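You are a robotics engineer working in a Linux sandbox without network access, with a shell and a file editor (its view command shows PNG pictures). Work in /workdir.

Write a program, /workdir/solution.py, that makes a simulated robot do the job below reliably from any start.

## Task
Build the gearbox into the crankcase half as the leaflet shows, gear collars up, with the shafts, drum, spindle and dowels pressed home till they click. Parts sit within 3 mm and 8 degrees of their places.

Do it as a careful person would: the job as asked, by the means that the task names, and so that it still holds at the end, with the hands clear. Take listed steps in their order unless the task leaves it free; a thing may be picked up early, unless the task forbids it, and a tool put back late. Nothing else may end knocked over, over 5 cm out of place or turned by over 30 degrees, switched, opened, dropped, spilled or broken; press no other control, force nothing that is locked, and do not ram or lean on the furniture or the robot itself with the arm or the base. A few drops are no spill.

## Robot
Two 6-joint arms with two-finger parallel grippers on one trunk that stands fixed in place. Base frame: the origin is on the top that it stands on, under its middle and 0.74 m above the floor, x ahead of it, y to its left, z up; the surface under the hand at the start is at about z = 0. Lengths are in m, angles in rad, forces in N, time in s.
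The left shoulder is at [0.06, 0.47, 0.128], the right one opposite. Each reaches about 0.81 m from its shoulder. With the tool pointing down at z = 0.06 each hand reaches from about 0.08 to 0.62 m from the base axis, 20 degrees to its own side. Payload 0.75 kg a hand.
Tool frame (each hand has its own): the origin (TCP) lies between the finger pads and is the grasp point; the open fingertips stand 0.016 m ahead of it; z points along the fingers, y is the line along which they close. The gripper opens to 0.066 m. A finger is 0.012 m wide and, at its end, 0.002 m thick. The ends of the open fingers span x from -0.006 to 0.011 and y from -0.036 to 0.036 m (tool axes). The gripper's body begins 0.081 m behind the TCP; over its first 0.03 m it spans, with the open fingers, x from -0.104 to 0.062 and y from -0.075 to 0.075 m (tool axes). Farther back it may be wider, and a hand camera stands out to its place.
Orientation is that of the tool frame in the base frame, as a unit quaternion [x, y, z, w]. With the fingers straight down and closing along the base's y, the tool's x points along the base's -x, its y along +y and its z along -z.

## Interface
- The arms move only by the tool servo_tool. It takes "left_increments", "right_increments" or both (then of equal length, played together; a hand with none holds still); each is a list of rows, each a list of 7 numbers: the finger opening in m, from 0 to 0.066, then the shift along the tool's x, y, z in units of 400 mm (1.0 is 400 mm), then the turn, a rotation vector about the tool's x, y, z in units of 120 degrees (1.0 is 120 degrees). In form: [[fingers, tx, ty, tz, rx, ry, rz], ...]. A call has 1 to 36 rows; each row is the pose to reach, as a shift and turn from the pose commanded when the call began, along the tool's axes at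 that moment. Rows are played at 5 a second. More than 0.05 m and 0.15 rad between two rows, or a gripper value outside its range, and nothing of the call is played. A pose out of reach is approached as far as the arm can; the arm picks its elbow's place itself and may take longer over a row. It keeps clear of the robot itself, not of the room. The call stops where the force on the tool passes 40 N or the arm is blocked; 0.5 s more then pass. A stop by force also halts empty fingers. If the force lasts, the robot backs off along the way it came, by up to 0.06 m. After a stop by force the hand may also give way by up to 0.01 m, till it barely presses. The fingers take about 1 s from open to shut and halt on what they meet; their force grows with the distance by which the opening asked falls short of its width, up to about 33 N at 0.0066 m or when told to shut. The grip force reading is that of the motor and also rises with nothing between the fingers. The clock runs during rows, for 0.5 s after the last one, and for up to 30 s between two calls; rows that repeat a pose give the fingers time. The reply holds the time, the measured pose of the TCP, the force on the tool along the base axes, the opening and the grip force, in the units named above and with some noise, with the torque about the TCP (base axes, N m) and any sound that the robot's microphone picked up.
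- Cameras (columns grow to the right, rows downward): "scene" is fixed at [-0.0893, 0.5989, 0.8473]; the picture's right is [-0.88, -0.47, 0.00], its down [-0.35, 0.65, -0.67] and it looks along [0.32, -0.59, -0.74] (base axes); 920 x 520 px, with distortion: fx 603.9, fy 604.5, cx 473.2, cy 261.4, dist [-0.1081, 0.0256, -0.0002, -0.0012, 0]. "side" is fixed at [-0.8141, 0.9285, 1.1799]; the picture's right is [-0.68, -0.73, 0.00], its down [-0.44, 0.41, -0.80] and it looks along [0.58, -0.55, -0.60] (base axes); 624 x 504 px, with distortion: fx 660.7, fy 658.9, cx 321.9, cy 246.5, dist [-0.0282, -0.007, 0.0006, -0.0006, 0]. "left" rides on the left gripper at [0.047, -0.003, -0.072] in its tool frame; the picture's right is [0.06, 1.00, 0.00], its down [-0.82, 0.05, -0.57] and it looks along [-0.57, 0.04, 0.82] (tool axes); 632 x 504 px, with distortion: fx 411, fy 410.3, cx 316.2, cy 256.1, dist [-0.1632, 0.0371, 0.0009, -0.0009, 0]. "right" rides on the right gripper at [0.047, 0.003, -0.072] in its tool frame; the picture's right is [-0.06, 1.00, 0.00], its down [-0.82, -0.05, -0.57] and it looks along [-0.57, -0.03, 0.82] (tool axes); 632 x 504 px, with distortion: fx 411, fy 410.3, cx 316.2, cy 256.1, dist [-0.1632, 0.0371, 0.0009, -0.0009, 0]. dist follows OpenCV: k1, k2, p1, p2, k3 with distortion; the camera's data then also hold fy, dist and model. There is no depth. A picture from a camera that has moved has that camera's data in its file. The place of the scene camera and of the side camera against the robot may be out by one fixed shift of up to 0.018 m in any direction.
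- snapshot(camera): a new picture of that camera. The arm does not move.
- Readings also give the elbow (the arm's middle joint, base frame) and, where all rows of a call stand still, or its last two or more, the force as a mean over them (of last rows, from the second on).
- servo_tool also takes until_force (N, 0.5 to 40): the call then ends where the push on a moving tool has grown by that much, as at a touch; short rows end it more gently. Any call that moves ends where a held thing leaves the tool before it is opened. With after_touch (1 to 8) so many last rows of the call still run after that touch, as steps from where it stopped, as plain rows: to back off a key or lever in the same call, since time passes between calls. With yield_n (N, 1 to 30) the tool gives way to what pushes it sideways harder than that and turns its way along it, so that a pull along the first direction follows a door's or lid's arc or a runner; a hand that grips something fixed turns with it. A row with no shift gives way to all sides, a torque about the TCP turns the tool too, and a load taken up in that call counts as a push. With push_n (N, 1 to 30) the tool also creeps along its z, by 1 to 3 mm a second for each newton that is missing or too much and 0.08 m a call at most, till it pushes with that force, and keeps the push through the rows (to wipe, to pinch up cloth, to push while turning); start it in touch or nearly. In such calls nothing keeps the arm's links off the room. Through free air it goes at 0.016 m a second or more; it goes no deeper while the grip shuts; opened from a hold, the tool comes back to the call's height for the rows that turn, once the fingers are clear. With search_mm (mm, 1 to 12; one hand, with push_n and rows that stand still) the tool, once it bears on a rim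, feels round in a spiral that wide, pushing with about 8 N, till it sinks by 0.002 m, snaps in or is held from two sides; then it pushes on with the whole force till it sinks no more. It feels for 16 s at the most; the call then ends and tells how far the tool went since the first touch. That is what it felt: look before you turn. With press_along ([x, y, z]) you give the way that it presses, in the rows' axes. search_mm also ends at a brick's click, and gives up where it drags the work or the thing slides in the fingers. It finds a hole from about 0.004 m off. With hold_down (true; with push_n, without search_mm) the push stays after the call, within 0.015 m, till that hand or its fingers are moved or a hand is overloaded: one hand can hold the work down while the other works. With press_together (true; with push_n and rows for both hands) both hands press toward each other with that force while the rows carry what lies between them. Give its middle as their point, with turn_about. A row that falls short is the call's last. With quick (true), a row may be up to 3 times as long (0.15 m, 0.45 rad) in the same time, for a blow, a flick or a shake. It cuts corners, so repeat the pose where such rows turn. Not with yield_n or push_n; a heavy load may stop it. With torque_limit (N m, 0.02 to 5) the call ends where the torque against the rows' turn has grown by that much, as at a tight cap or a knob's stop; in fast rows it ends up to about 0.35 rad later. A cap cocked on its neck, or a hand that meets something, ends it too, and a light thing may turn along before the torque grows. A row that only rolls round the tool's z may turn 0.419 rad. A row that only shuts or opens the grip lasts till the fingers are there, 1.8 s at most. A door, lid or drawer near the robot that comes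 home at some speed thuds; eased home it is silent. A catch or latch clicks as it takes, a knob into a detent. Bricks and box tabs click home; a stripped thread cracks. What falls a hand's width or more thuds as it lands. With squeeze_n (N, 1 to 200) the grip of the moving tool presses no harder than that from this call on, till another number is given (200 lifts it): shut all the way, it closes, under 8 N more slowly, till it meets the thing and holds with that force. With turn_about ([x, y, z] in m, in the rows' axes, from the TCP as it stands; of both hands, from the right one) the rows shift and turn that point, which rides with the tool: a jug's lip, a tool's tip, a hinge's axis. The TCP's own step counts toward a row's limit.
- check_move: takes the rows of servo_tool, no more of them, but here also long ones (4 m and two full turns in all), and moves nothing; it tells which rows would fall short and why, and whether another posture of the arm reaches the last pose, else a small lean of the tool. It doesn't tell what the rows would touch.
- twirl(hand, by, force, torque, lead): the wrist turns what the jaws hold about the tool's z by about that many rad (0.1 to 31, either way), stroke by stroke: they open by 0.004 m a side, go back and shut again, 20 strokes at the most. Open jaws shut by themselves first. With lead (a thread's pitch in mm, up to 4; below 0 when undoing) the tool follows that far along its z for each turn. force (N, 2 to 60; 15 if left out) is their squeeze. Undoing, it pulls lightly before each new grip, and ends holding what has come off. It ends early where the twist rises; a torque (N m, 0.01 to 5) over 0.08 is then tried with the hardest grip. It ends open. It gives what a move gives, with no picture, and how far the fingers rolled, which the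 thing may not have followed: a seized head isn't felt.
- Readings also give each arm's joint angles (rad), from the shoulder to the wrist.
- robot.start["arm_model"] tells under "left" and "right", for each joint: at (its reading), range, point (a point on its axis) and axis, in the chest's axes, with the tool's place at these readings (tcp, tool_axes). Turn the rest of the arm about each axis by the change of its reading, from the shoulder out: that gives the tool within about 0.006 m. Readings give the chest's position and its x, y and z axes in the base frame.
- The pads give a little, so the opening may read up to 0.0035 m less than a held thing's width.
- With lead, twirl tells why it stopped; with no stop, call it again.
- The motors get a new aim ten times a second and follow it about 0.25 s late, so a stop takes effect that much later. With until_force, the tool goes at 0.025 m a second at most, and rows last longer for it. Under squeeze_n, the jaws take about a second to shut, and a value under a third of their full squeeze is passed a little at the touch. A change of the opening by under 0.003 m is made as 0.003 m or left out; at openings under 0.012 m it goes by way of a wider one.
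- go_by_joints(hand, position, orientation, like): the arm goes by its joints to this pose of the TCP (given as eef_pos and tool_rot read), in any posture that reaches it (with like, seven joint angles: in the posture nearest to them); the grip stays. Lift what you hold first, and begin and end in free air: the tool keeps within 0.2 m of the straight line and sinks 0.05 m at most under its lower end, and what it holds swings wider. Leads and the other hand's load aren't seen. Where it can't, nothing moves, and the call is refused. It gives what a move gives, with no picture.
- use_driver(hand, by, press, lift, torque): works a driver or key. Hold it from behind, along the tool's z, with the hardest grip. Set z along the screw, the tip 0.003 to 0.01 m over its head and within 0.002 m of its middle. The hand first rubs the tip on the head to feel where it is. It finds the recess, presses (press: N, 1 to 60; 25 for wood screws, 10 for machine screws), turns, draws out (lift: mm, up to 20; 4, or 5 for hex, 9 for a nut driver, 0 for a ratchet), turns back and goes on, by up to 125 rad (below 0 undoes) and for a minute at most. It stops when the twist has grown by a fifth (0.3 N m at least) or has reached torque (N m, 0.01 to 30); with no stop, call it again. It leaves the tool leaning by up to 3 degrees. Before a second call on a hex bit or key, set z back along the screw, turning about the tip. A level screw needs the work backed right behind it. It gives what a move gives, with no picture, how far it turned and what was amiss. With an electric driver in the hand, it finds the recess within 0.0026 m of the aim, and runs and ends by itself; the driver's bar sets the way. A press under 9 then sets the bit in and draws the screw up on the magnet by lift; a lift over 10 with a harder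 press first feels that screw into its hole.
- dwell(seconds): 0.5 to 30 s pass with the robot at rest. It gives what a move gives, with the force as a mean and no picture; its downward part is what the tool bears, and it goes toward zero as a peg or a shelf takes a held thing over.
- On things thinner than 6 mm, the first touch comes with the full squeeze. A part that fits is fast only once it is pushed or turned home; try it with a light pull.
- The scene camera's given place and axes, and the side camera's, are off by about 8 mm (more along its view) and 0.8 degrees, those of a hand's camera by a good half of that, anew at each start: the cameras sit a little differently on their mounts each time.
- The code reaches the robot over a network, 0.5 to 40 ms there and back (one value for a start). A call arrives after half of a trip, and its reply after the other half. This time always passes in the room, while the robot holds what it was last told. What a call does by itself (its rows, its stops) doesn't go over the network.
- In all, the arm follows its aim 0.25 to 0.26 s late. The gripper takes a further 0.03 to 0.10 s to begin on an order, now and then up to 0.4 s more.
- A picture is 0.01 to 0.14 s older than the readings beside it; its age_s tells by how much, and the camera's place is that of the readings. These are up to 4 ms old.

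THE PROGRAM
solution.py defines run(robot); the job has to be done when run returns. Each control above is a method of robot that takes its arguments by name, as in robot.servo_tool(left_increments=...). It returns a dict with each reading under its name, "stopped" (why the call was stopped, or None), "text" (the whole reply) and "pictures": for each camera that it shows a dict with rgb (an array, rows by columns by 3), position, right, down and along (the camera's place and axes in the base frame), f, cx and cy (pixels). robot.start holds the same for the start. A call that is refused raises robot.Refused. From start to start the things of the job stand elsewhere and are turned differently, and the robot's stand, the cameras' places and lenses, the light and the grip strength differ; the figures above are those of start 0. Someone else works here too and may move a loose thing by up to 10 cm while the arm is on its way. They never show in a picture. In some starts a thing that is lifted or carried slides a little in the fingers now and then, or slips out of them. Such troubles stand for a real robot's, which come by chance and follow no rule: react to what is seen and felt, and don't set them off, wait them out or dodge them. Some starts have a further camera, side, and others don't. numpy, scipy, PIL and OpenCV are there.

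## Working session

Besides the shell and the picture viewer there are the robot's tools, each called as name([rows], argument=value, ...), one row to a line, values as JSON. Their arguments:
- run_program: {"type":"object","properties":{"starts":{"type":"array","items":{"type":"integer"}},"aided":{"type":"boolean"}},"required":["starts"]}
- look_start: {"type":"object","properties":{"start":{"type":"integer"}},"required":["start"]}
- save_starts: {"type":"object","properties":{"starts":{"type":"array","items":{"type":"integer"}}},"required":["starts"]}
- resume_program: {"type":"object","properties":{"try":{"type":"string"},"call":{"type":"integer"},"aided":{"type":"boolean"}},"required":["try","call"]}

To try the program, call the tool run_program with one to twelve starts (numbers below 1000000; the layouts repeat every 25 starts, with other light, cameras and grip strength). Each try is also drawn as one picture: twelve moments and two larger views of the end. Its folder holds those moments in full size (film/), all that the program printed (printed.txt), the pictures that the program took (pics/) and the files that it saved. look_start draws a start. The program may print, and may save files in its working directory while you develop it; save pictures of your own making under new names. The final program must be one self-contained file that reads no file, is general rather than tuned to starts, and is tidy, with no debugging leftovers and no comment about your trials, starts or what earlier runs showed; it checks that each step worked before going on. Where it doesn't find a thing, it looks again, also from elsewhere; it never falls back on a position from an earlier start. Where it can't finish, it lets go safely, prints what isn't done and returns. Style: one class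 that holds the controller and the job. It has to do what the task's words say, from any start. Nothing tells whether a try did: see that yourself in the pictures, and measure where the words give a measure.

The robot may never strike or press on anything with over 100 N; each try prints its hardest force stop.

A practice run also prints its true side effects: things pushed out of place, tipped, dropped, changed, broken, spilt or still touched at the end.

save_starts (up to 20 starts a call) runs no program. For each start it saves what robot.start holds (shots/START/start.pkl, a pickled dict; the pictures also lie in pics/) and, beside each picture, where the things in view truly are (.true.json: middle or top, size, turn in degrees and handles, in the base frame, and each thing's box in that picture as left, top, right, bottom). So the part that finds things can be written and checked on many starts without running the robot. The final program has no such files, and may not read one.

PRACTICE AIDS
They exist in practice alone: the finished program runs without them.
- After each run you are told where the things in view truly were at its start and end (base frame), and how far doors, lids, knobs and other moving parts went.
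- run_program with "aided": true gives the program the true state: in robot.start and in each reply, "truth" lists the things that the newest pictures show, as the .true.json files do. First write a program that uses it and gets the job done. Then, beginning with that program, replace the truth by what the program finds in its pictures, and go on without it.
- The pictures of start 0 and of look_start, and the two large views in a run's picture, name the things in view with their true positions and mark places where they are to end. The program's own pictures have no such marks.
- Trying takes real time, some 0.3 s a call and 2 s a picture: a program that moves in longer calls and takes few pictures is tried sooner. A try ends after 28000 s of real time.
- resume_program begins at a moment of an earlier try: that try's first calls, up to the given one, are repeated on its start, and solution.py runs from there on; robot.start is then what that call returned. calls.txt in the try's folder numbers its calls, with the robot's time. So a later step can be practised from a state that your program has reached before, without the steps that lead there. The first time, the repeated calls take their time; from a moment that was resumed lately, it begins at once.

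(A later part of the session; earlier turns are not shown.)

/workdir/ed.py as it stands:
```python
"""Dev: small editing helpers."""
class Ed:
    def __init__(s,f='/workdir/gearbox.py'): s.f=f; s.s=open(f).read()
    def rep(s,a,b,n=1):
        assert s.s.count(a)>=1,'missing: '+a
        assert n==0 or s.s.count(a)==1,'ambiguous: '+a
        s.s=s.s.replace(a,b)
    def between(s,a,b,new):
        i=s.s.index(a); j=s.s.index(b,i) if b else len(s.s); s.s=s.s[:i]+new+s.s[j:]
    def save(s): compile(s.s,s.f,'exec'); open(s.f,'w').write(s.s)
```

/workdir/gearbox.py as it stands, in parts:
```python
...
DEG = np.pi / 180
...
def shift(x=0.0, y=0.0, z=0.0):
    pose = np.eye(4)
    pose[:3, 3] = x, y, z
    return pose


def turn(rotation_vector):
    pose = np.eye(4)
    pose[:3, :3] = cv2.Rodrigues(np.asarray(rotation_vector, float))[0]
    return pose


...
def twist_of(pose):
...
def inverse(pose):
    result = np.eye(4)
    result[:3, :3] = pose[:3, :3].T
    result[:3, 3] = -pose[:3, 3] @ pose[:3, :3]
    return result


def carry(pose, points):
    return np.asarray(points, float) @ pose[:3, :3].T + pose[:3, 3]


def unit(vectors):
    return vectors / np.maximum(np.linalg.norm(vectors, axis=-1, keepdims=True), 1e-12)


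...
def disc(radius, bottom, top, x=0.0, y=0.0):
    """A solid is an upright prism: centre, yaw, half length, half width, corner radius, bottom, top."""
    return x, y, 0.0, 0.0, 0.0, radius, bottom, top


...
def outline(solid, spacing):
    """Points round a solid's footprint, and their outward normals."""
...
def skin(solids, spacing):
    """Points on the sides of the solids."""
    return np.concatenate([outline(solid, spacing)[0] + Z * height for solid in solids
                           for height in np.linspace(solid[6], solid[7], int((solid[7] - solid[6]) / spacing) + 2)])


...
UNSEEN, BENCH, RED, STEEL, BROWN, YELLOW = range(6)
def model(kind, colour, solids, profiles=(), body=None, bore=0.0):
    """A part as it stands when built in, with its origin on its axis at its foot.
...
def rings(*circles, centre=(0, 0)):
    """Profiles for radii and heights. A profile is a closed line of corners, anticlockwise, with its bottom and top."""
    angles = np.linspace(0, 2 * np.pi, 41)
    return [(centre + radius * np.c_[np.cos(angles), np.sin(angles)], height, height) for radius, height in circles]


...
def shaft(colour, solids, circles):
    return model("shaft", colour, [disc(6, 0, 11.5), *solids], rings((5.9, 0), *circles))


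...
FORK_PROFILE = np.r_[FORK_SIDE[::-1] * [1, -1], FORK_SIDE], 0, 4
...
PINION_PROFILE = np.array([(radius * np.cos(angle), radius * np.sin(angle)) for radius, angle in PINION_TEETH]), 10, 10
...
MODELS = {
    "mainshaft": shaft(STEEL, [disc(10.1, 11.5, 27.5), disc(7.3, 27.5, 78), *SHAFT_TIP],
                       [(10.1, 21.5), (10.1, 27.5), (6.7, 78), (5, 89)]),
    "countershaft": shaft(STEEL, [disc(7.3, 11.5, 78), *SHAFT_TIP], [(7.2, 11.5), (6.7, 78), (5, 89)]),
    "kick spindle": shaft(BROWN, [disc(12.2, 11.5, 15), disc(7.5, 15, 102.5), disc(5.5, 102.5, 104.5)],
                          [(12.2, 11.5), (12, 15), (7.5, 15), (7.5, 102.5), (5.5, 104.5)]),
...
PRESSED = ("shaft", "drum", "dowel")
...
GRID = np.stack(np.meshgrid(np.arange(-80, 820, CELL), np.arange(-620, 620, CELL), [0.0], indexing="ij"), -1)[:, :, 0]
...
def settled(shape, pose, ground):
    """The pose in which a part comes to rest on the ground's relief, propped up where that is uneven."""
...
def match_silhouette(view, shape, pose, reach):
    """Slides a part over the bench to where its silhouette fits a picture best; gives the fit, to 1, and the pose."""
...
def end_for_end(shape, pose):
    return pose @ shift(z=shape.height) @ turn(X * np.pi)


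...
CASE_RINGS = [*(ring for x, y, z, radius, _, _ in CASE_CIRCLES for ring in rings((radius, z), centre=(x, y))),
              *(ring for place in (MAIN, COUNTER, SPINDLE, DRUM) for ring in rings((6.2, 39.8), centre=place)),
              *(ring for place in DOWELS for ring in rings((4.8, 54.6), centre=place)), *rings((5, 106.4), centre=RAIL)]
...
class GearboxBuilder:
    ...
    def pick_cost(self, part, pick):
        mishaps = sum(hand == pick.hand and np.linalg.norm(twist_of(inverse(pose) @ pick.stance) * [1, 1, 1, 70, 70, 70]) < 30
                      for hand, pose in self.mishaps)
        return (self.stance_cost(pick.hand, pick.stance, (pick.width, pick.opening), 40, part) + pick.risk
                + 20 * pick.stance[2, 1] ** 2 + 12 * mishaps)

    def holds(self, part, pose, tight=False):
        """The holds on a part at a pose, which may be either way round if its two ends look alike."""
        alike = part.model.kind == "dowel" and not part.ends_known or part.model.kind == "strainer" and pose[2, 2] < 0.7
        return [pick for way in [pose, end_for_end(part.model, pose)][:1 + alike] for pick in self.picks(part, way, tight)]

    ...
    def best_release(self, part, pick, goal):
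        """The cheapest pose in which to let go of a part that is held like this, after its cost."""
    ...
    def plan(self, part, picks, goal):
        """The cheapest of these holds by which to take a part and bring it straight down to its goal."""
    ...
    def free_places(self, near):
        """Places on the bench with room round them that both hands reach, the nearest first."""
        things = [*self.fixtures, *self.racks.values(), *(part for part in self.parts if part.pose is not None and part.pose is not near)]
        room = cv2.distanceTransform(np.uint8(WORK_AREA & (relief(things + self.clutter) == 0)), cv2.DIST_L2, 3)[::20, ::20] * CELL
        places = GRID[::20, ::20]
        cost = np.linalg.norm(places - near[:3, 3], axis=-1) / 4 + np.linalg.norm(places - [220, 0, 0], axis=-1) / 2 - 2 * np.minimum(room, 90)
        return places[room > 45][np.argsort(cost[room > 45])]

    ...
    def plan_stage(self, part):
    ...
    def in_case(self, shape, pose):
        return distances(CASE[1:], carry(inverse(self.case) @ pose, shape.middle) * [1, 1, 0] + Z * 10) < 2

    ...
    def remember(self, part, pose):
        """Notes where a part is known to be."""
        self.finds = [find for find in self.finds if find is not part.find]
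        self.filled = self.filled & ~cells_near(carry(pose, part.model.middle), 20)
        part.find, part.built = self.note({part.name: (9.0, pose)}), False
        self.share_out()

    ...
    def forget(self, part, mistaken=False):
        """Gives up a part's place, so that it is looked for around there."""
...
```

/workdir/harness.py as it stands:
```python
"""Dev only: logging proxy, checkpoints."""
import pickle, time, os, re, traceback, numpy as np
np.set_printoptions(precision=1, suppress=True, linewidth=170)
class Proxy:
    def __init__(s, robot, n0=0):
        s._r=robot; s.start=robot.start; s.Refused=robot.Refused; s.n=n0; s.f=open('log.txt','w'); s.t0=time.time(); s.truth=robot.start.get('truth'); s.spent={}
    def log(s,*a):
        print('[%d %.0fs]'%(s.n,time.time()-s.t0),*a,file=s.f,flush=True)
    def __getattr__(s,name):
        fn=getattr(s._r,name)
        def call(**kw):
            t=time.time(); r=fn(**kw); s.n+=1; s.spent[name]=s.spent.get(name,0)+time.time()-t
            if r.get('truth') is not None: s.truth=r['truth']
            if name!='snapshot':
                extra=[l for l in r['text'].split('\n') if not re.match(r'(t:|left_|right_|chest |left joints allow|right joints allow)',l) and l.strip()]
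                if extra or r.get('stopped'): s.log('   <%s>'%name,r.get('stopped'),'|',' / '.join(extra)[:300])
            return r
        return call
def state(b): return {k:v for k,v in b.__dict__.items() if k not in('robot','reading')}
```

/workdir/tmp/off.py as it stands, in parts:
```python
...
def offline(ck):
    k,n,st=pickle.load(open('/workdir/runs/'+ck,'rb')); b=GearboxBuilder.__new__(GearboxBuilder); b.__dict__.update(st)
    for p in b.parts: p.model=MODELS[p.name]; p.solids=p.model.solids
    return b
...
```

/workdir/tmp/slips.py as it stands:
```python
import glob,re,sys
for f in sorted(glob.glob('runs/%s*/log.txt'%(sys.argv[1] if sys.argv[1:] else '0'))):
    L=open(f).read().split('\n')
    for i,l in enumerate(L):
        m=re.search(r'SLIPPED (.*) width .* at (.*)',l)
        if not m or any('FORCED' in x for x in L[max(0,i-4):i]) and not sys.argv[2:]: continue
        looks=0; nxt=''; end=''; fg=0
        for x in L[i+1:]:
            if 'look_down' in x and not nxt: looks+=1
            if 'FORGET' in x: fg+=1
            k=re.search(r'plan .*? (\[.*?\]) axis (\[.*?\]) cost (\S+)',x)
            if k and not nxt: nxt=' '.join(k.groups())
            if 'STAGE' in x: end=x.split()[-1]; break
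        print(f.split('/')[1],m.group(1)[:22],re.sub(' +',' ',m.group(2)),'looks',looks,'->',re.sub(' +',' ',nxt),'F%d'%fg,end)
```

```bash
cd /workdir; cp gearbox.py tmp/gearbox_v13.py; python taps.py 053; python tmp/slips.py 053; grep -h "<servo_tool> [^N]" runs/053*/log.txt | cut -c1-200; grep -c "heard: snap" runs/053*/log.txt
```

```text
053_start130 CS1. MS1. g1. g1. g1. FK1. g1. g1. FK1. g1. g1. W1. W1. SP2. DR1. PI1. ST1. DO1pp DO1 DO1p. DO1ppp DO1 DO1 DO1p. L0 [974 1401s
053_start137 L9 CS1. MS1. g1. g1. g1. FK1. g1. g1. FK1. g1. g1. W1. W1. SP6. DR1. PI1 PI1. ST2. DO3ppp DO1 DO1pp. DO1pp DO1 DO1p. L0 [1166 1652s
053_start142 CS1. MS1. g0F g1. g1. g1. FK1. g1. g0!SF g1. FK1. g1. g1. W1. W1. SP1. DR1. PI1. ST2. DO2p!p DO1 DO2pp. DO1pppp DO1 DO1p. L0 [1075 1566s
053_start147 CS1. MS1. g1. g1. g1. FK1. g1. g1. FK1. g1. g1. W1. W1. SP1. DR1 DR1. PI1 PI1. ST1 ST1. DO1 DO1pp DO1 DO1p. DO2p. L0 [1001 1632s
053_start159 CS1. MS1. g1. g1. g1. FK1 FK1. g1. g1. FK1. g1. g1. W1. W1. SP1. DR0F DR1. PI1 PI1. ST1. DO1 DO1p. DO1ppp DO1 DO1p. L0 [973 1542s
053_start166 CS1. MS1. g0F g1. g1. g1. FK1. g1. g1. FK1. g1. g1. W1. W1. SP2. DR1. PI1. ST1. DO1 DO1p. DO1 DO1pp. L0 [822 1314s
053_start142 small countershaft gea [ 106.1 -243.6 171.4] looks 1 -> [ 91. -286.8 8. ] [0. 0. 1.] 3.6 F1 done
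[357 398s]    <servo_tool> stopped in row 7 (right hand): the held thing left the tool; the commanded pose is now the measured one | heard: thud / stopped in row 7 (right hand): the held thing left th
[796 1083s]    <servo_tool> stopped in row 5 (right hand): the force on the tool passed its limit at 43 N (the readings are from after the stop); the commanded pose is now the measured one | stops so 
runs/053_start130/log.txt:6
runs/053_start137/log.txt:6
runs/053_start142/log.txt:6
runs/053_start147/log.txt:6
runs/053_start159/log.txt:6
runs/053_start166/log.txt:6
```

View /workdir/runs/053_start142/film.png

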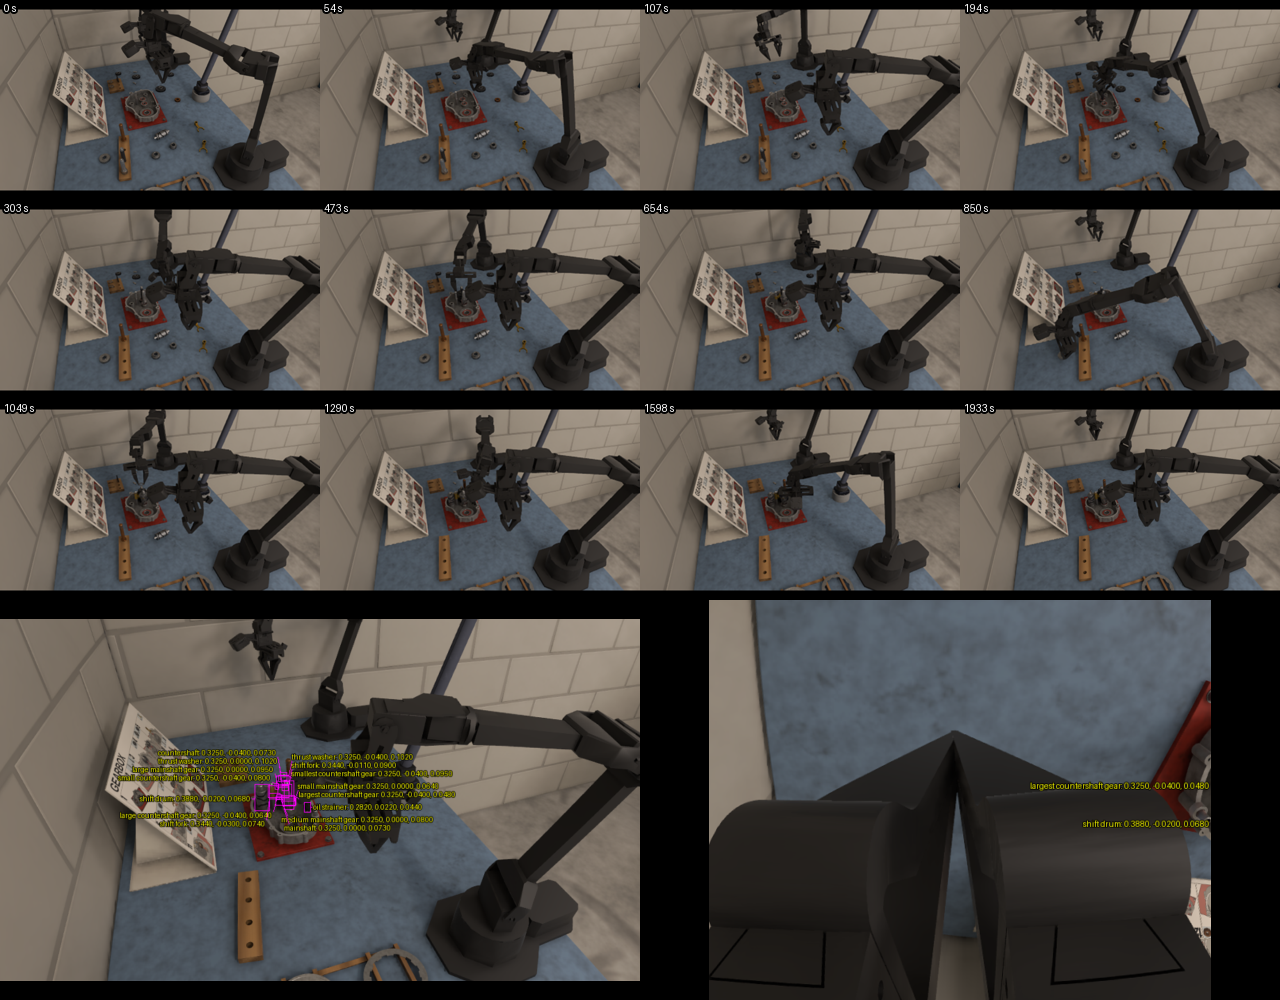

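```bash
cd /workdir; cat > tmp/e66.py <<'E'
from ed import Ed
e=Ed()
e.between('def model(kind, colour','def rings(','''def model(kind, colour, solids, profiles=(), body=None, bore=0.0, tipped=None):
    """A part as it stands when built in, with its origin on its axis at its foot.

    `solids` are what it bumps with. In a picture it shows its `profiles` and the upright edges of its `body`,
    which can be seen through within the radius `bore`. When tipped over, it may look like another model.
    """
    points = skin(solids, 6)
    corners = [np.concatenate([outline(solid, 3)[0] + Z * height for height in solid[6:]]) for solid in solids]
    return Record(kind=kind, colour=colour, solids=np.array(solids), skin=points, corners=corners, profiles=profiles,
                  body=np.array(body or solids), bore=bore, tipped=tipped, middle=((points.min(0) + points.max(0)) / 2).round(),
                  height=max(solid[7] for solid in solids), radius=max(solid[5] for solid in solids))


''')
e.between('def gear(diameter','def shaft(','''def tipped_gear(radius, *collar):
    """A gear as it shows from its side or from below."""
    solids = [disc(radius + 1.8, 0, 10), *collar]
    return model("gear", STEEL, solids, rings((7.6, 0), (7.6, solids[-1][7]), *((solid[5], z) for solid in solids for z in solid[6:])))


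def gear(diameter, height):
    radius, collar = diameter / 2, disc(12, 10, height)
    grooves = [(radius - inset, 10) for inset in (3.0, 4.2) if radius > 17]
    profiles = rings((7.6, height), (12, height), (12, 10), (radius + 1.8, 10), *grooves)
    return model("gear", STEEL, [disc(radius, 0, 10), collar], profiles, [collar], tipped=tipped_gear(radius, collar))


''')
e.rep('''[*rings((7.6, 10)), PINION_PROFILE], [disc(12.6, 0, 10)]),''','''[*rings((7.6, 10)), PINION_PROFILE], [disc(12.6, 0, 10)],
                         tipped=tipped_gear(14.5)),''')
e.rep("[*rings((5.3, 16), (8, 16), (8, 0)), FORK_PROFILE]","[*rings((5.3, 16), (8, 16), (8, 0), (5.3, 0)), FORK_PROFILE]")
e.rep('''    eye, points, tangents = carry(inverse(pose), view.camera[:3, 3]), [], []
''','''    eye, points, tangents = carry(inverse(pose), view.camera[:3, 3]), [], []
    shape = shape.tipped if pose[2, 2] < 0.7 and shape.tipped else shape
''')
e.rep('''        points += [rim + Z * top, rim[facing] + Z * bottom]
''','''        near, far = (top, bottom) if eye[2] > bottom else (bottom, top)
        points += [rim + Z * near, rim[facing] + Z * far]
''')
e.rep("+ Z * 10)\n    for view in views:\n        light","+ Z * 10 * (pose[2, 2] > 0))\n    for view in views:\n        light")
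e.between('def levelled(','# ---------------------------------------------------------------- the case','''def grounded(shape, attitude):
    """A part in this attitude, touching the bench with its middle over the origin."""
    centre = carry(attitude, shape.middle)
    return shift(-centre[0], -centre[1], -carry(attitude, np.concatenate(shape.corners))[:, 2].min()) @ attitude


def levelled(shape, pose):
    """A part set flat on the bench with its middle over the origin, turned as little as may be from its pose."""
    axis, upright = pose[:3, 2], abs(pose[2, 2]) > 0.7
    normal = np.cross(axis, Z * np.sign(axis[2]) if upright else unit(axis * [1, 1, 0]))
    return grounded(shape, turn(unit(normal) * np.arcsin(np.linalg.norm(normal))) @ pose)


def righted(shape, pose):
    """How to set a part down so that it is nearer to standing as it is built in.

    A gear that is upside down goes on its rim first, and a fork on its prongs, from where it topples upright.
    """
    if shape.kind in PRESSED:
        return levelled(shape, pose)
    return grounded(shape, turn(Y * (pose[2, 2] < -0.7) * (65 if shape.kind == "fork" else 90) * DEG))


def look_alikes(shape, pose, fallen):
    """The poses of a resting part that have much the same silhouette."""
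    if shape.kind == "strainer":
        return [pose, pose @ shift(*shape.middle) @ turn(Y * 90 * DEG) @ shift(*-shape.middle)]
    lopsided = shape.kind == "shaft" or fallen and shape.kind in ("gear", "fork") and shape.colour != BROWN
    return [pose, end_for_end(shape, pose)][:1 + lopsided]


def resting_poses(shape, fallen=False):
    """The ways in which a part can lie on the bench with its middle over the origin."""
    spins = [turn(Z * angle) for angle in np.arange(0, 360 if shape.kind in ("shaft", "fork", "strainer") else 180, 15) * DEG]
    on_side = turn(Y * 90 * DEG) @ turn(Z * 90 * DEG)
    if shape.kind == "fork":
        ways = [np.eye(4)] + [on_side @ turn(Z * roll * DEG) for roll in (13, 167) if fallen]
    elif shape.kind in ("gear", "washer"):
        return [np.eye(4)] + [spin @ grounded(shape, on_side) for spin in spins if fallen and shape.kind == "gear"]
    else:
        ways = [on_side]
    return [spin @ grounded(shape, way) for way in ways for spin in spins]


''')
# picks
e.rep('''            spans = {"drum": [(52, -5, 9, 30, lengthwise)''','''            spans = {"gear": [(5, -4, 4, 2 * shape.radius, lengthwise)], "fork": [(13, -5, 5, 16, lengthwise)],
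                     "drum": [(52, -5, 9, 30, lengthwise)''')
e.rep('''            rolls = (0, -13, 13, -26, 26) if shape.kind == "drum" or tight and shape.radius else rolls
        else:
            square = np.arctan2(pose[1, 0], pose[0, 0]) + np.array([0, np.pi])
''','''            rolls = (0, -13, 13, -26, 26) if shape.kind == "drum" or tight and shape.kind in PRESSED else rolls
        elif axis[2] < 0:
            leans = np.arange(-60, 61, 5) * DEG
            spans = {"gear": [(5, -4, 5, 2 * shape.radius, square)], "fork": [(7, -5, 5, 16, square)]}
        else:
''')
e.rep('''        headings, leans = np.arange(0, 360, 10) * DEG, np.arange(-50, 51, 10) * DEG
''','''        headings, leans = np.arange(0, 360, 10) * DEG, np.arange(-50, 51, 10) * DEG
        square = np.arctan2(pose[1, 0], pose[0, 0]) + np.array([0, np.pi])
''')
e.between('''        alike = part.model.kind == "dowel" and not part.ends_known''','''    def view_cost''','''        kind, ways = part.model.kind, [pose]
        if kind == "dowel" and not part.ends_known and pose[2, 2] < 0.7 or kind == "strainer" and pose[2, 2] < 0.7:
            ways = [pose, end_for_end(part.model, pose)]
        elif kind == "gear" and pose[2, 2] < -0.7:
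            ways = [pose @ turn(Z * spin) for spin in np.arange(0, 180, 10) * DEG]
        return [pick for way in ways for pick in self.picks(part, way, tight)]

'''.replace('kind == "dowel" and not part.ends_known and pose[2, 2] < 0.7 or kind == "strainer" and pose[2, 2] < 0.7','pose[2, 2] < 0.7 and (kind == "strainer" or kind == "dowel" and not part.ends_known)'))
e.between('''        best, rest = Record(cost=np.inf), np.eye(4) if part''','''    def plan_turn_over''','''        best, rest = Record(cost=np.inf), righted(part.model, part.pose)
        after = grounded(part.model, np.eye(4)) if part.model.kind == "fork" else rest
        picks = [(self.pick_cost(part, pick), pick) for pick in picks if (rest @ pick.grip)[2, 2] < -0.45]
        picks = sorted((option for option in picks if option[0] < np.inf), key=lambda option: option[0])[:10]
        for place in self.free_places(part.pose)[:60:2] if picks else ():
            for angle in np.arange(0, 360, 20) * DEG:
                spot = shift(*place) @ turn(Z * angle)
                stop = Record(pose=spot @ rest, drops=(0.5,), spins=1, entry=None, above=50, known={})
                cost, pick = min(((cost + self.best_release(part, pick, stop)[0], pick) for cost, pick in picks), key=lambda option: option[0])
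                if cost < best.cost - 3:
                    cost += self.plan(part, self.holds(part, spot @ after), goal).cost
                if cost < best.cost - 3:
                    best = Record(**{**vars(pick), "cost": cost, "goal": stop})
            if best.cost < picks[0][0] + 11:
                break
        return best

''')
e.rep('''        if part.pose[2, 2] < -0.7:
            return self.plan_turn_over''','''        if part.pose[2, 2] < -0.7 and part.model.kind == "dowel":
            return self.plan_turn_over''')
e.rep('''direct.cost > 15 and part.pose[2, 3] < 30 and (part''','''direct.cost > 15 and not self.in_case(part.model, part.pose) and (part''')
# identify
e.rep('''        for name in names:
            shape = MODELS[name]
            if np.mean(colours == shape.colour) > 0.08:
                guesses.append((*max((match_silhouette(views[0], shape, floor @ pose, 45 if shape.kind == "shaft" else 20) for pose in resting_poses(shape)),
                                     key=lambda match: match[0]), name))
''','''        fallen = {part.name for part in self.parts if part.fallen and not part.built}
        for name in names:
            shape = MODELS[name]
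            if np.mean(colours == shape.colour) > 0.08:
                matches = [match_silhouette(views[0], shape, floor @ pose, 45 if shape.kind == "shaft" else 20)
                           for pose in resting_poses(shape, name in fallen)]
                guesses.append((*max(matches, key=lambda match: match[0]), name))
''')
e.rep("for pose in look_alikes(shape, guess) if fit","for pose in look_alikes(shape, guess, name in fallen) if fit")
e.rep('''- 0.55 if shape.colour == STEEL else 0.3''','''- 0.55 if shape.colour == STEEL and abs(pose[2, 2]) > 0.7 else 0.3''')
e.rep('''        self.remember(part, pose)

    def feel_in''','''        if part.model.kind == "fork" and pose[2, 2] < 0.7:
            self.forget(part)
        else:
            self.remember(part, pose)

    def feel_in''')
e.rep("profiles=list(CASE_RINGS), bore=0)","profiles=list(CASE_RINGS), bore=0)")
e.save()
E
python -m tmp.e66; cat > tmp/t34.py <<'E'
from tmp.off import *
for name in ('shift fork','oil strainer','case dowel','small mainshaft gear'):
    m=MODELS[name]
    import tmp.gearbox_v13 as o
    print(name,len(resting_poses(m)),len(o.resting_poses(m)),abs(resting_poses(m)[0]-o.resting_poses(m)[0]).max())
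m=MODELS['shift fork']; g=np.zeros(GRID.shape[:2])
for T in (resting_poses(m,True)[24],resting_poses(m,True)[48],levelled(m,end_for_end(m,np.eye(4)))):
    S=settled(m,shift(200,0)@T,g); print(T[:3].round(2).tolist(),twist_of(inverse(shift(200,0)@T)@S)*[1,1,1,57,57,57])
for run in ('053_start130','053_start137','053_start159'):
  for i in (2,3,5,9,15):
    b=offline(run+'/ck%02d.pkl'%i); p=b.parts[i]; m=p.model; at=shift(*carry(p.pose,m.middle)*[1,1,0]); p.fallen=True
    for tag,T in (('side',resting_poses(m,True)[-5]),('over',levelled(m,end_for_end(m,np.eye(4)))))[:1+(i<15)]:
        p.pose=settled(m,at@T,b.ground); t=time.time(); pl=b.plan_stage(p)
        print(run,b.case[:2,3],p.name,at[:2,3],tag,'%.1f'%pl.cost,*([pl.hand,hl(pl.stance),pl.goal.pose[:3,3],hl(pl.goal.pose@pl.grip)] if pl.cost<np.inf else []),'%.0fs'%(time.time()-t),flush=True)
E
timeout 570 python -m tmp.t34
```

```text
shift fork 24 24 0.0
oil strainer 24 24 1.7763568394002505e-15
case dowel 12 12 0.12536043909088068
small mainshaft gear 1 1 0.0
[[-0.0, -0.0, 1.0, -8.0], [0.97, -0.22, 0.0, -19.49], [0.22, 0.97, 0.0, 7.97]] [-0.  -0.2  0.   0.  -0.  -0. ]
[[-0.0, 0.0, 1.0, -8.0], [-0.97, -0.22, 0.0, 19.49], [0.22, -0.97, 0.0, 7.97]] [-0.   0.2  0.  -0.  -0.  -0. ]
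[[1.0, 0.0, 0.0, -20.0], [0.0, -1.0, -0.0, 0.0], [0.0, 0.0, -1.0, 16.0]] [  3.   -0.   -1.9  -0.  -16.   -0. ]
053_start130 [380.2  -0.6] largest countershaft gear [ 439.7 -388.4] side 5.5 right (-75, 60) [380.1 -40.6  39.9] (90, -30) 3s
053_start130 [380.2  -0.6] largest countershaft gear [ 439.7 -388.4] over 10.1 right (110, -30) [ 446.1 -385.1   29. ] (140, 60) 6s
053_start130 [380.2  -0.6] small mainshaft gear [339.3 313.8] side 6.2 left (-75, 40) [380.2  -0.6  55.9] (90, -50) 2s
053_start130 [380.2  -0.6] small mainshaft gear [339.3 313.8] over inf 1s
053_start130 [380.2  -0.6] shift fork [287.5 185.5] side inf 0s
053_start130 [380.2  -0.6] shift fork [287.5 185.5] over inf 0s
053_start130 [380.2  -0.6] large mainshaft gear [107.7  56.6] side 14.1 left (-103, 50) [380.2  -0.6  87.9] (90, -40) 1s
053_start130 [380.2  -0.6] large mainshaft gear [107.7  56.6] over 11.7 left (20, -35) [241.   65.9  21. ] (-100, 55) 8s
053_start130 [380.2  -0.6] kick pinion [177.3 170.7] side inf 4s
053_start137 [332.5 -98.5] largest countershaft gear [ 328.3 -406.3] side 5.8 right (-75, 60) [ 332.7 -138.5   39.8] (90, -30) 5s
053_start137 [332.5 -98.5] largest countershaft gear [ 328.3 -406.3] over 10.6 right (90, -30) [ 281.4 -347.9   29. ] (100, 60) 9s
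053_start137 [332.5 -98.5] small mainshaft gear [192.8  32. ] side 11.2 left (-75, 30) [332.5 -98.5  55.8] (90, -60) 0s
053_start137 [332.5 -98.5] small mainshaft gear [192.8  32. ] over inf 1s
053_start137 [332.5 -98.5] shift fork [538.1 269.5] side inf 0s
053_start137 [332.5 -98.5] shift fork [538.1 269.5] over 10.5 left (180, -40) [175.7  60.   42.6] (180, 59) 2s
053_start137 [332.5 -98.5] large mainshaft gear [169.2 235. ] side inf 1s
053_start137 [332.5 -98.5] large mainshaft gear [169.2 235. ] over 11.5 left (10, -35) [239.  214.1  21. ] (80, 55) 9s
053_start137 [332.5 -98.5] kick pinion [546.1 154.8] side inf 3s
053_start159 [327.8   1.6] largest countershaft gear [ 288.8 -304.1] side 5.6 right (-75, 60) [327.6 -38.4  40.1] (90, -30) 3s
053_start159 [327.8   1.6] largest countershaft gear [ 288.8 -304.1] over 9.6 right (80, -30) [ 281.4 -267.9   29. ] (100, 60) 5s
053_start159 [327.8   1.6] small mainshaft gear [225.4  53.3] side 15.0 left (-75, 30) [327.8   1.6  56.1] (90, -60) 2s
053_start159 [327.8   1.6] small mainshaft gear [225.4  53.3] over 22.3 left (-60, 55) [236.  213.1  13. ] (-120, -35) 9s
053_start159 [327.8   1.6] shift fork [589.  272.1] side inf 0s
053_start159 [327.8   1.6] shift fork [589.  272.1] over 10.8 left (0, 55) [172.   70.1  42.6] (40, -44) 1s
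053_start159 [327.8   1.6] large mainshaft gear [292.3 310. ] side 7.5 left (-75, 25) [327.8   1.6  88.1] (90, -65) 3s
053_start159 [327.8   1.6] large mainshaft gear [292.3 310. ] over 11.9 left (10, -35) [203.  225.2  21. ] (-120, 55) 5s
053_start159 [327.8   1.6] kick pinion [479.3  86. ] side inf 6s
```

```bash
cd /workdir; ls; wc -l gearbox.py; cat tmp/devwrap.py; cat exp.py; ls runs | tail -20
```

```text
__pycache__
an1.py
ba0.py
ba1.py
ba2.py
ba3.py
bed.py
dev.py
ed.py
exp.py
fits.py
fr.py
fr2.py
gearbox.py
harness.py
kf.py
kin.py
lg.sh
mont.py
moves.py
ov.py
pics
plot.py
runs
sh.sh
shots
show.py
slides.py
solution.py
start0
taps.py
tmp
truthworld.py
vis.py
1870 gearbox.py
import sys; sys.path.insert(0,'/workdir')
from exp import *
def run(robot): main(robot)
from gearbox import *
from harness import *
import gearbox,sys
def hl(T):
    h=np.arctan2(-T[0,1],T[1,1]); return round(h/DEG),round(np.arctan2(T[0,2]*np.cos(h)+T[1,2]*np.sin(h),-T[2,2])/DEG)
FIT=[]; _fit=gearbox.fit_part
def _f(*a,**k):
    r=_fit(*a,**k); FIT.append((a[2],*r)); del FIT[:-3]; return r
gearbox.fit_part=_f
DROPS={}
class Exp(GearboxBuilder):
    def log(s,*a): s.robot.log(*a)
    def keep(s,view,tag,part,before,after,extra=''):
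        v=Record(**{k:x for k,x in vars(view).items() if k not in('channels','edges','hidden','tints')}); v.tag=tag; v.n=s.robot.n; v.name=part.name; v.expect=before; v.fitted=after
        v.rgb=cv2.imencode('.jpg',v.rgb,[1,97])[1]
        c=carry(after,part.model.middle); d=twist_of(inverse(view.tool)@after@inverse(before)@view.tool); msg=''
        ts=[t for t in s.robot.truth or [] if t['name']==part.name]
        if ts:
            t=min(ts,key=lambda t:np.linalg.norm(1000*np.array(t['centre'])-c)); msg='truth-fit %s tilt %s yaw %.0f'%(1000*np.array(t['centre'])-c,t['tilt'],t['yaw'])
        s.log('  ',tag,'moved',after[:3,3]-before[:3,3],'rot',d[3:]/DEG,'tilt %.1f'%(np.arccos(after[2,2].clip(-1,1))/DEG),'found %.2f'%FIT[-1][2],msg,extra)
        os.makedirs('v',exist_ok=True); pickle.dump(v,open('v/%03d.pkl'%v.n,'wb'))
    def refit_resting(s,v,p,*a):
        b=p.pose; r=super().refit_resting(v,p,*a); s.keep(v,'rest',p,b,p.pose,'MISSING'*int(r==np.inf)); return r
    def refit_held(s,v,p):
        g=p.grip; r=super().refit_held(v,p); s.keep(v,'held',p,v.tool@inverse(g),v.tool@inverse(p.grip),'w %.1f'%v.width); return r
    def find_on_post(s,v,p):
        r=super().find_on_post(v,p); s.keep(v,'seat',p,*FIT[-1][:2],'drop %.1f -> '%p.drop+('NOT SEEN' if r is None else 'up %.1f'%(r[2,3]-p.pose[2,3]))); return r
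    def touch_down(s,h,pt,place):
        s.aim=place; r=super().touch_down(h,pt,place); s.log('   TAP',s.robot.n-s.n_in,'to',carry(s.tool(h),pt)-place,'q2 %.2f'%s.joints(h)[2]); return r
    def lean_on(s,h,pt,f):
        r=super().lean_on(h,pt,f)
        if f: s.log('     lean',f,r-getattr(s,'aim',0),'F',np.round(s.reading.get(h+'_mean force',s.reading[h+'_wrist_force'])))
        return r
    def lower(s,h,pt,bottom,f):
        n=s.robot.n; r=super().lower(h,pt,bottom,f); s.log('   lower',s.robot.n-n,'to %.1f'%bottom,'got %.1f'%r); return r
    def send(s,h,poses,way,hold=1,touching=False):
        a=s.joints(h); l=s.lead[h].copy(); c=s.command(h)
        try: return super().send(h,poses,way,hold,touching)
        finally:
            with open('sends.pkl','ab') as f: pickle.dump((s.robot.n,h,a,l,c,poses[-1],way,s.joints(h),touching,bool(s.reading['stopped'] or s.fell_short()),s.held is not None,sys._getframe(1).f_code.co_name),f)
    def recover(s):
        s.log('SLIPPED',s.held.name,'width',s.width(s.held.hand),'at',s.tool(s.held.hand)[:3,3]); super().recover()
    def forget(s,p,**k):
        s.log('FORGET',p.name); super().forget(p,**k)
    def build_in(s,part):
        k=[p is part for p in s.parts].index(True); checkpoint(s,k); s.k=k; r=super().build_in(part); s.log('STAGE',k,part.name,'done' if r else 'FAILED'); return r
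    def pick(s,part,plan):
        r=super().pick(part,plan)
        if r and DROPS.get(s.k):
            h=DROPS[s.k].pop(); s.glide(part.hand,within_reach(part.hand,shift(z=h-25)@s.tool(part.hand)),16); s.log('FORCED DROP from',h)
            s.set_fingers(part.hand,min(66,part.width+14)); s.set_fingers(part.hand,0); raise InterruptedError()
        return r
    def drift(s,v,p):
        r=super().drift(v,p); s.log('   drift',r,'%.2f'%FIT[-1][2]); return r
    def plan_stage(s,part):
        t=time.time(); p=super().plan_stage(part)
        s.log('plan',part.name,carry(part.pose,part.model.middle),'axis',part.pose[:3,2],'cost %.1f'%p.cost,*([p.hand,hl(p.stance),"risk %.0f"%p.risk,'to',p.goal.pose[:3,3]] if p.cost<np.inf else []),'%.0fs'%(time.time()-t)); return p
    def look_at(s,place,*a):
        v=super().look_at(place,*a); x,y=np.round(place[:2])
        if a:
            s.log('look_down',x,y,*a,v and v.hand,'missing',[p.name for p in s.parts if p.pose is None])
            if v:
                os.makedirs('v',exist_ok=True); w=Record(**{k:x for k,x in vars(v).items() if k!='channels'},tag='search',n=s.robot.n); w.rgb=cv2.imencode('.jpg',v.rgb,[1,97])[1]; pickle.dump(w,open('v/%03d.pkl'%w.n,'wb'))
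        return v
    def map_bench(s,views):
        pickle.dump(([Record(**{k:x for k,x in vars(v).items() if k!='channels'}) for v in views],s.case,s.offsets,s.mount),open('survey.pkl','wb')); super().map_bench(views)
    def close_in(s,h,pt,place,*a,**k):
        n=s.robot.n; r=super().close_in(h,pt,place,*a,**k); e=carry(s.tool(h),pt)-place; s.n_in=s.robot.n
        if not a[1:] or a[1]!=2.0: s.log('   close_in',s.robot.n-n,'->',e)
        return r
    def set_fingers(s,h,o):
        T=s.tool(h); super().set_fingers(h,o); s.log('   fingers %.0f -> %.1f'%(o,s.width(h)),'tool moved',s.tool(h)[:3,3]-T[:3,3])
def checkpoint(b,k):
    pickle.dump((k,b.robot.n,state(b)),open('ck%02d.pkl'%k,'wb')); b.log('== checkpoint',k)
def boot(robot,cls,ck=None):
    if ck:
        k,n,st=pickle.load(open('/workdir/runs/'+ck,'rb')); b=cls(Proxy(robot,n)); b.__dict__.update(st)
        for p in b.parts: p.model=MODELS[p.name]; p.solids=p.model.solids; p.stage=p.__dict__.get('stage')
        return b,k
    return cls(Proxy(robot)),None

def main(robot,ck=None,stages=None,cls=Exp):
    b,k=boot(robot,cls,ck)
    try:
        if k is None and stages is None: return b.run()
        if k is None:
            b.survey(b.calibrate()); b.log('case',b.case[:3,3])
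            b.search(lambda: any(p.pose is None for p in b.parts),b.case[:3,3]*[1,1,0])
        for k in stages or range(k,len(STAGES)):
            if not b.build_in(b.parts[k]):
                print('FAILED',k,STAGES[k].name)
                if not DROPS: break
    except Exception:
        b.log(traceback.format_exc()); print(traceback.format_exc()[-600:])
045_start3
046_start3
046_start4
047_start122
048_start118
049_start139
050_start118
051_start139
052_start121
052_start123
052_start124
052_start125
052_start127
052_start129
053_start130
053_start137
053_start142
053_start147
053_start159
053_start166
```

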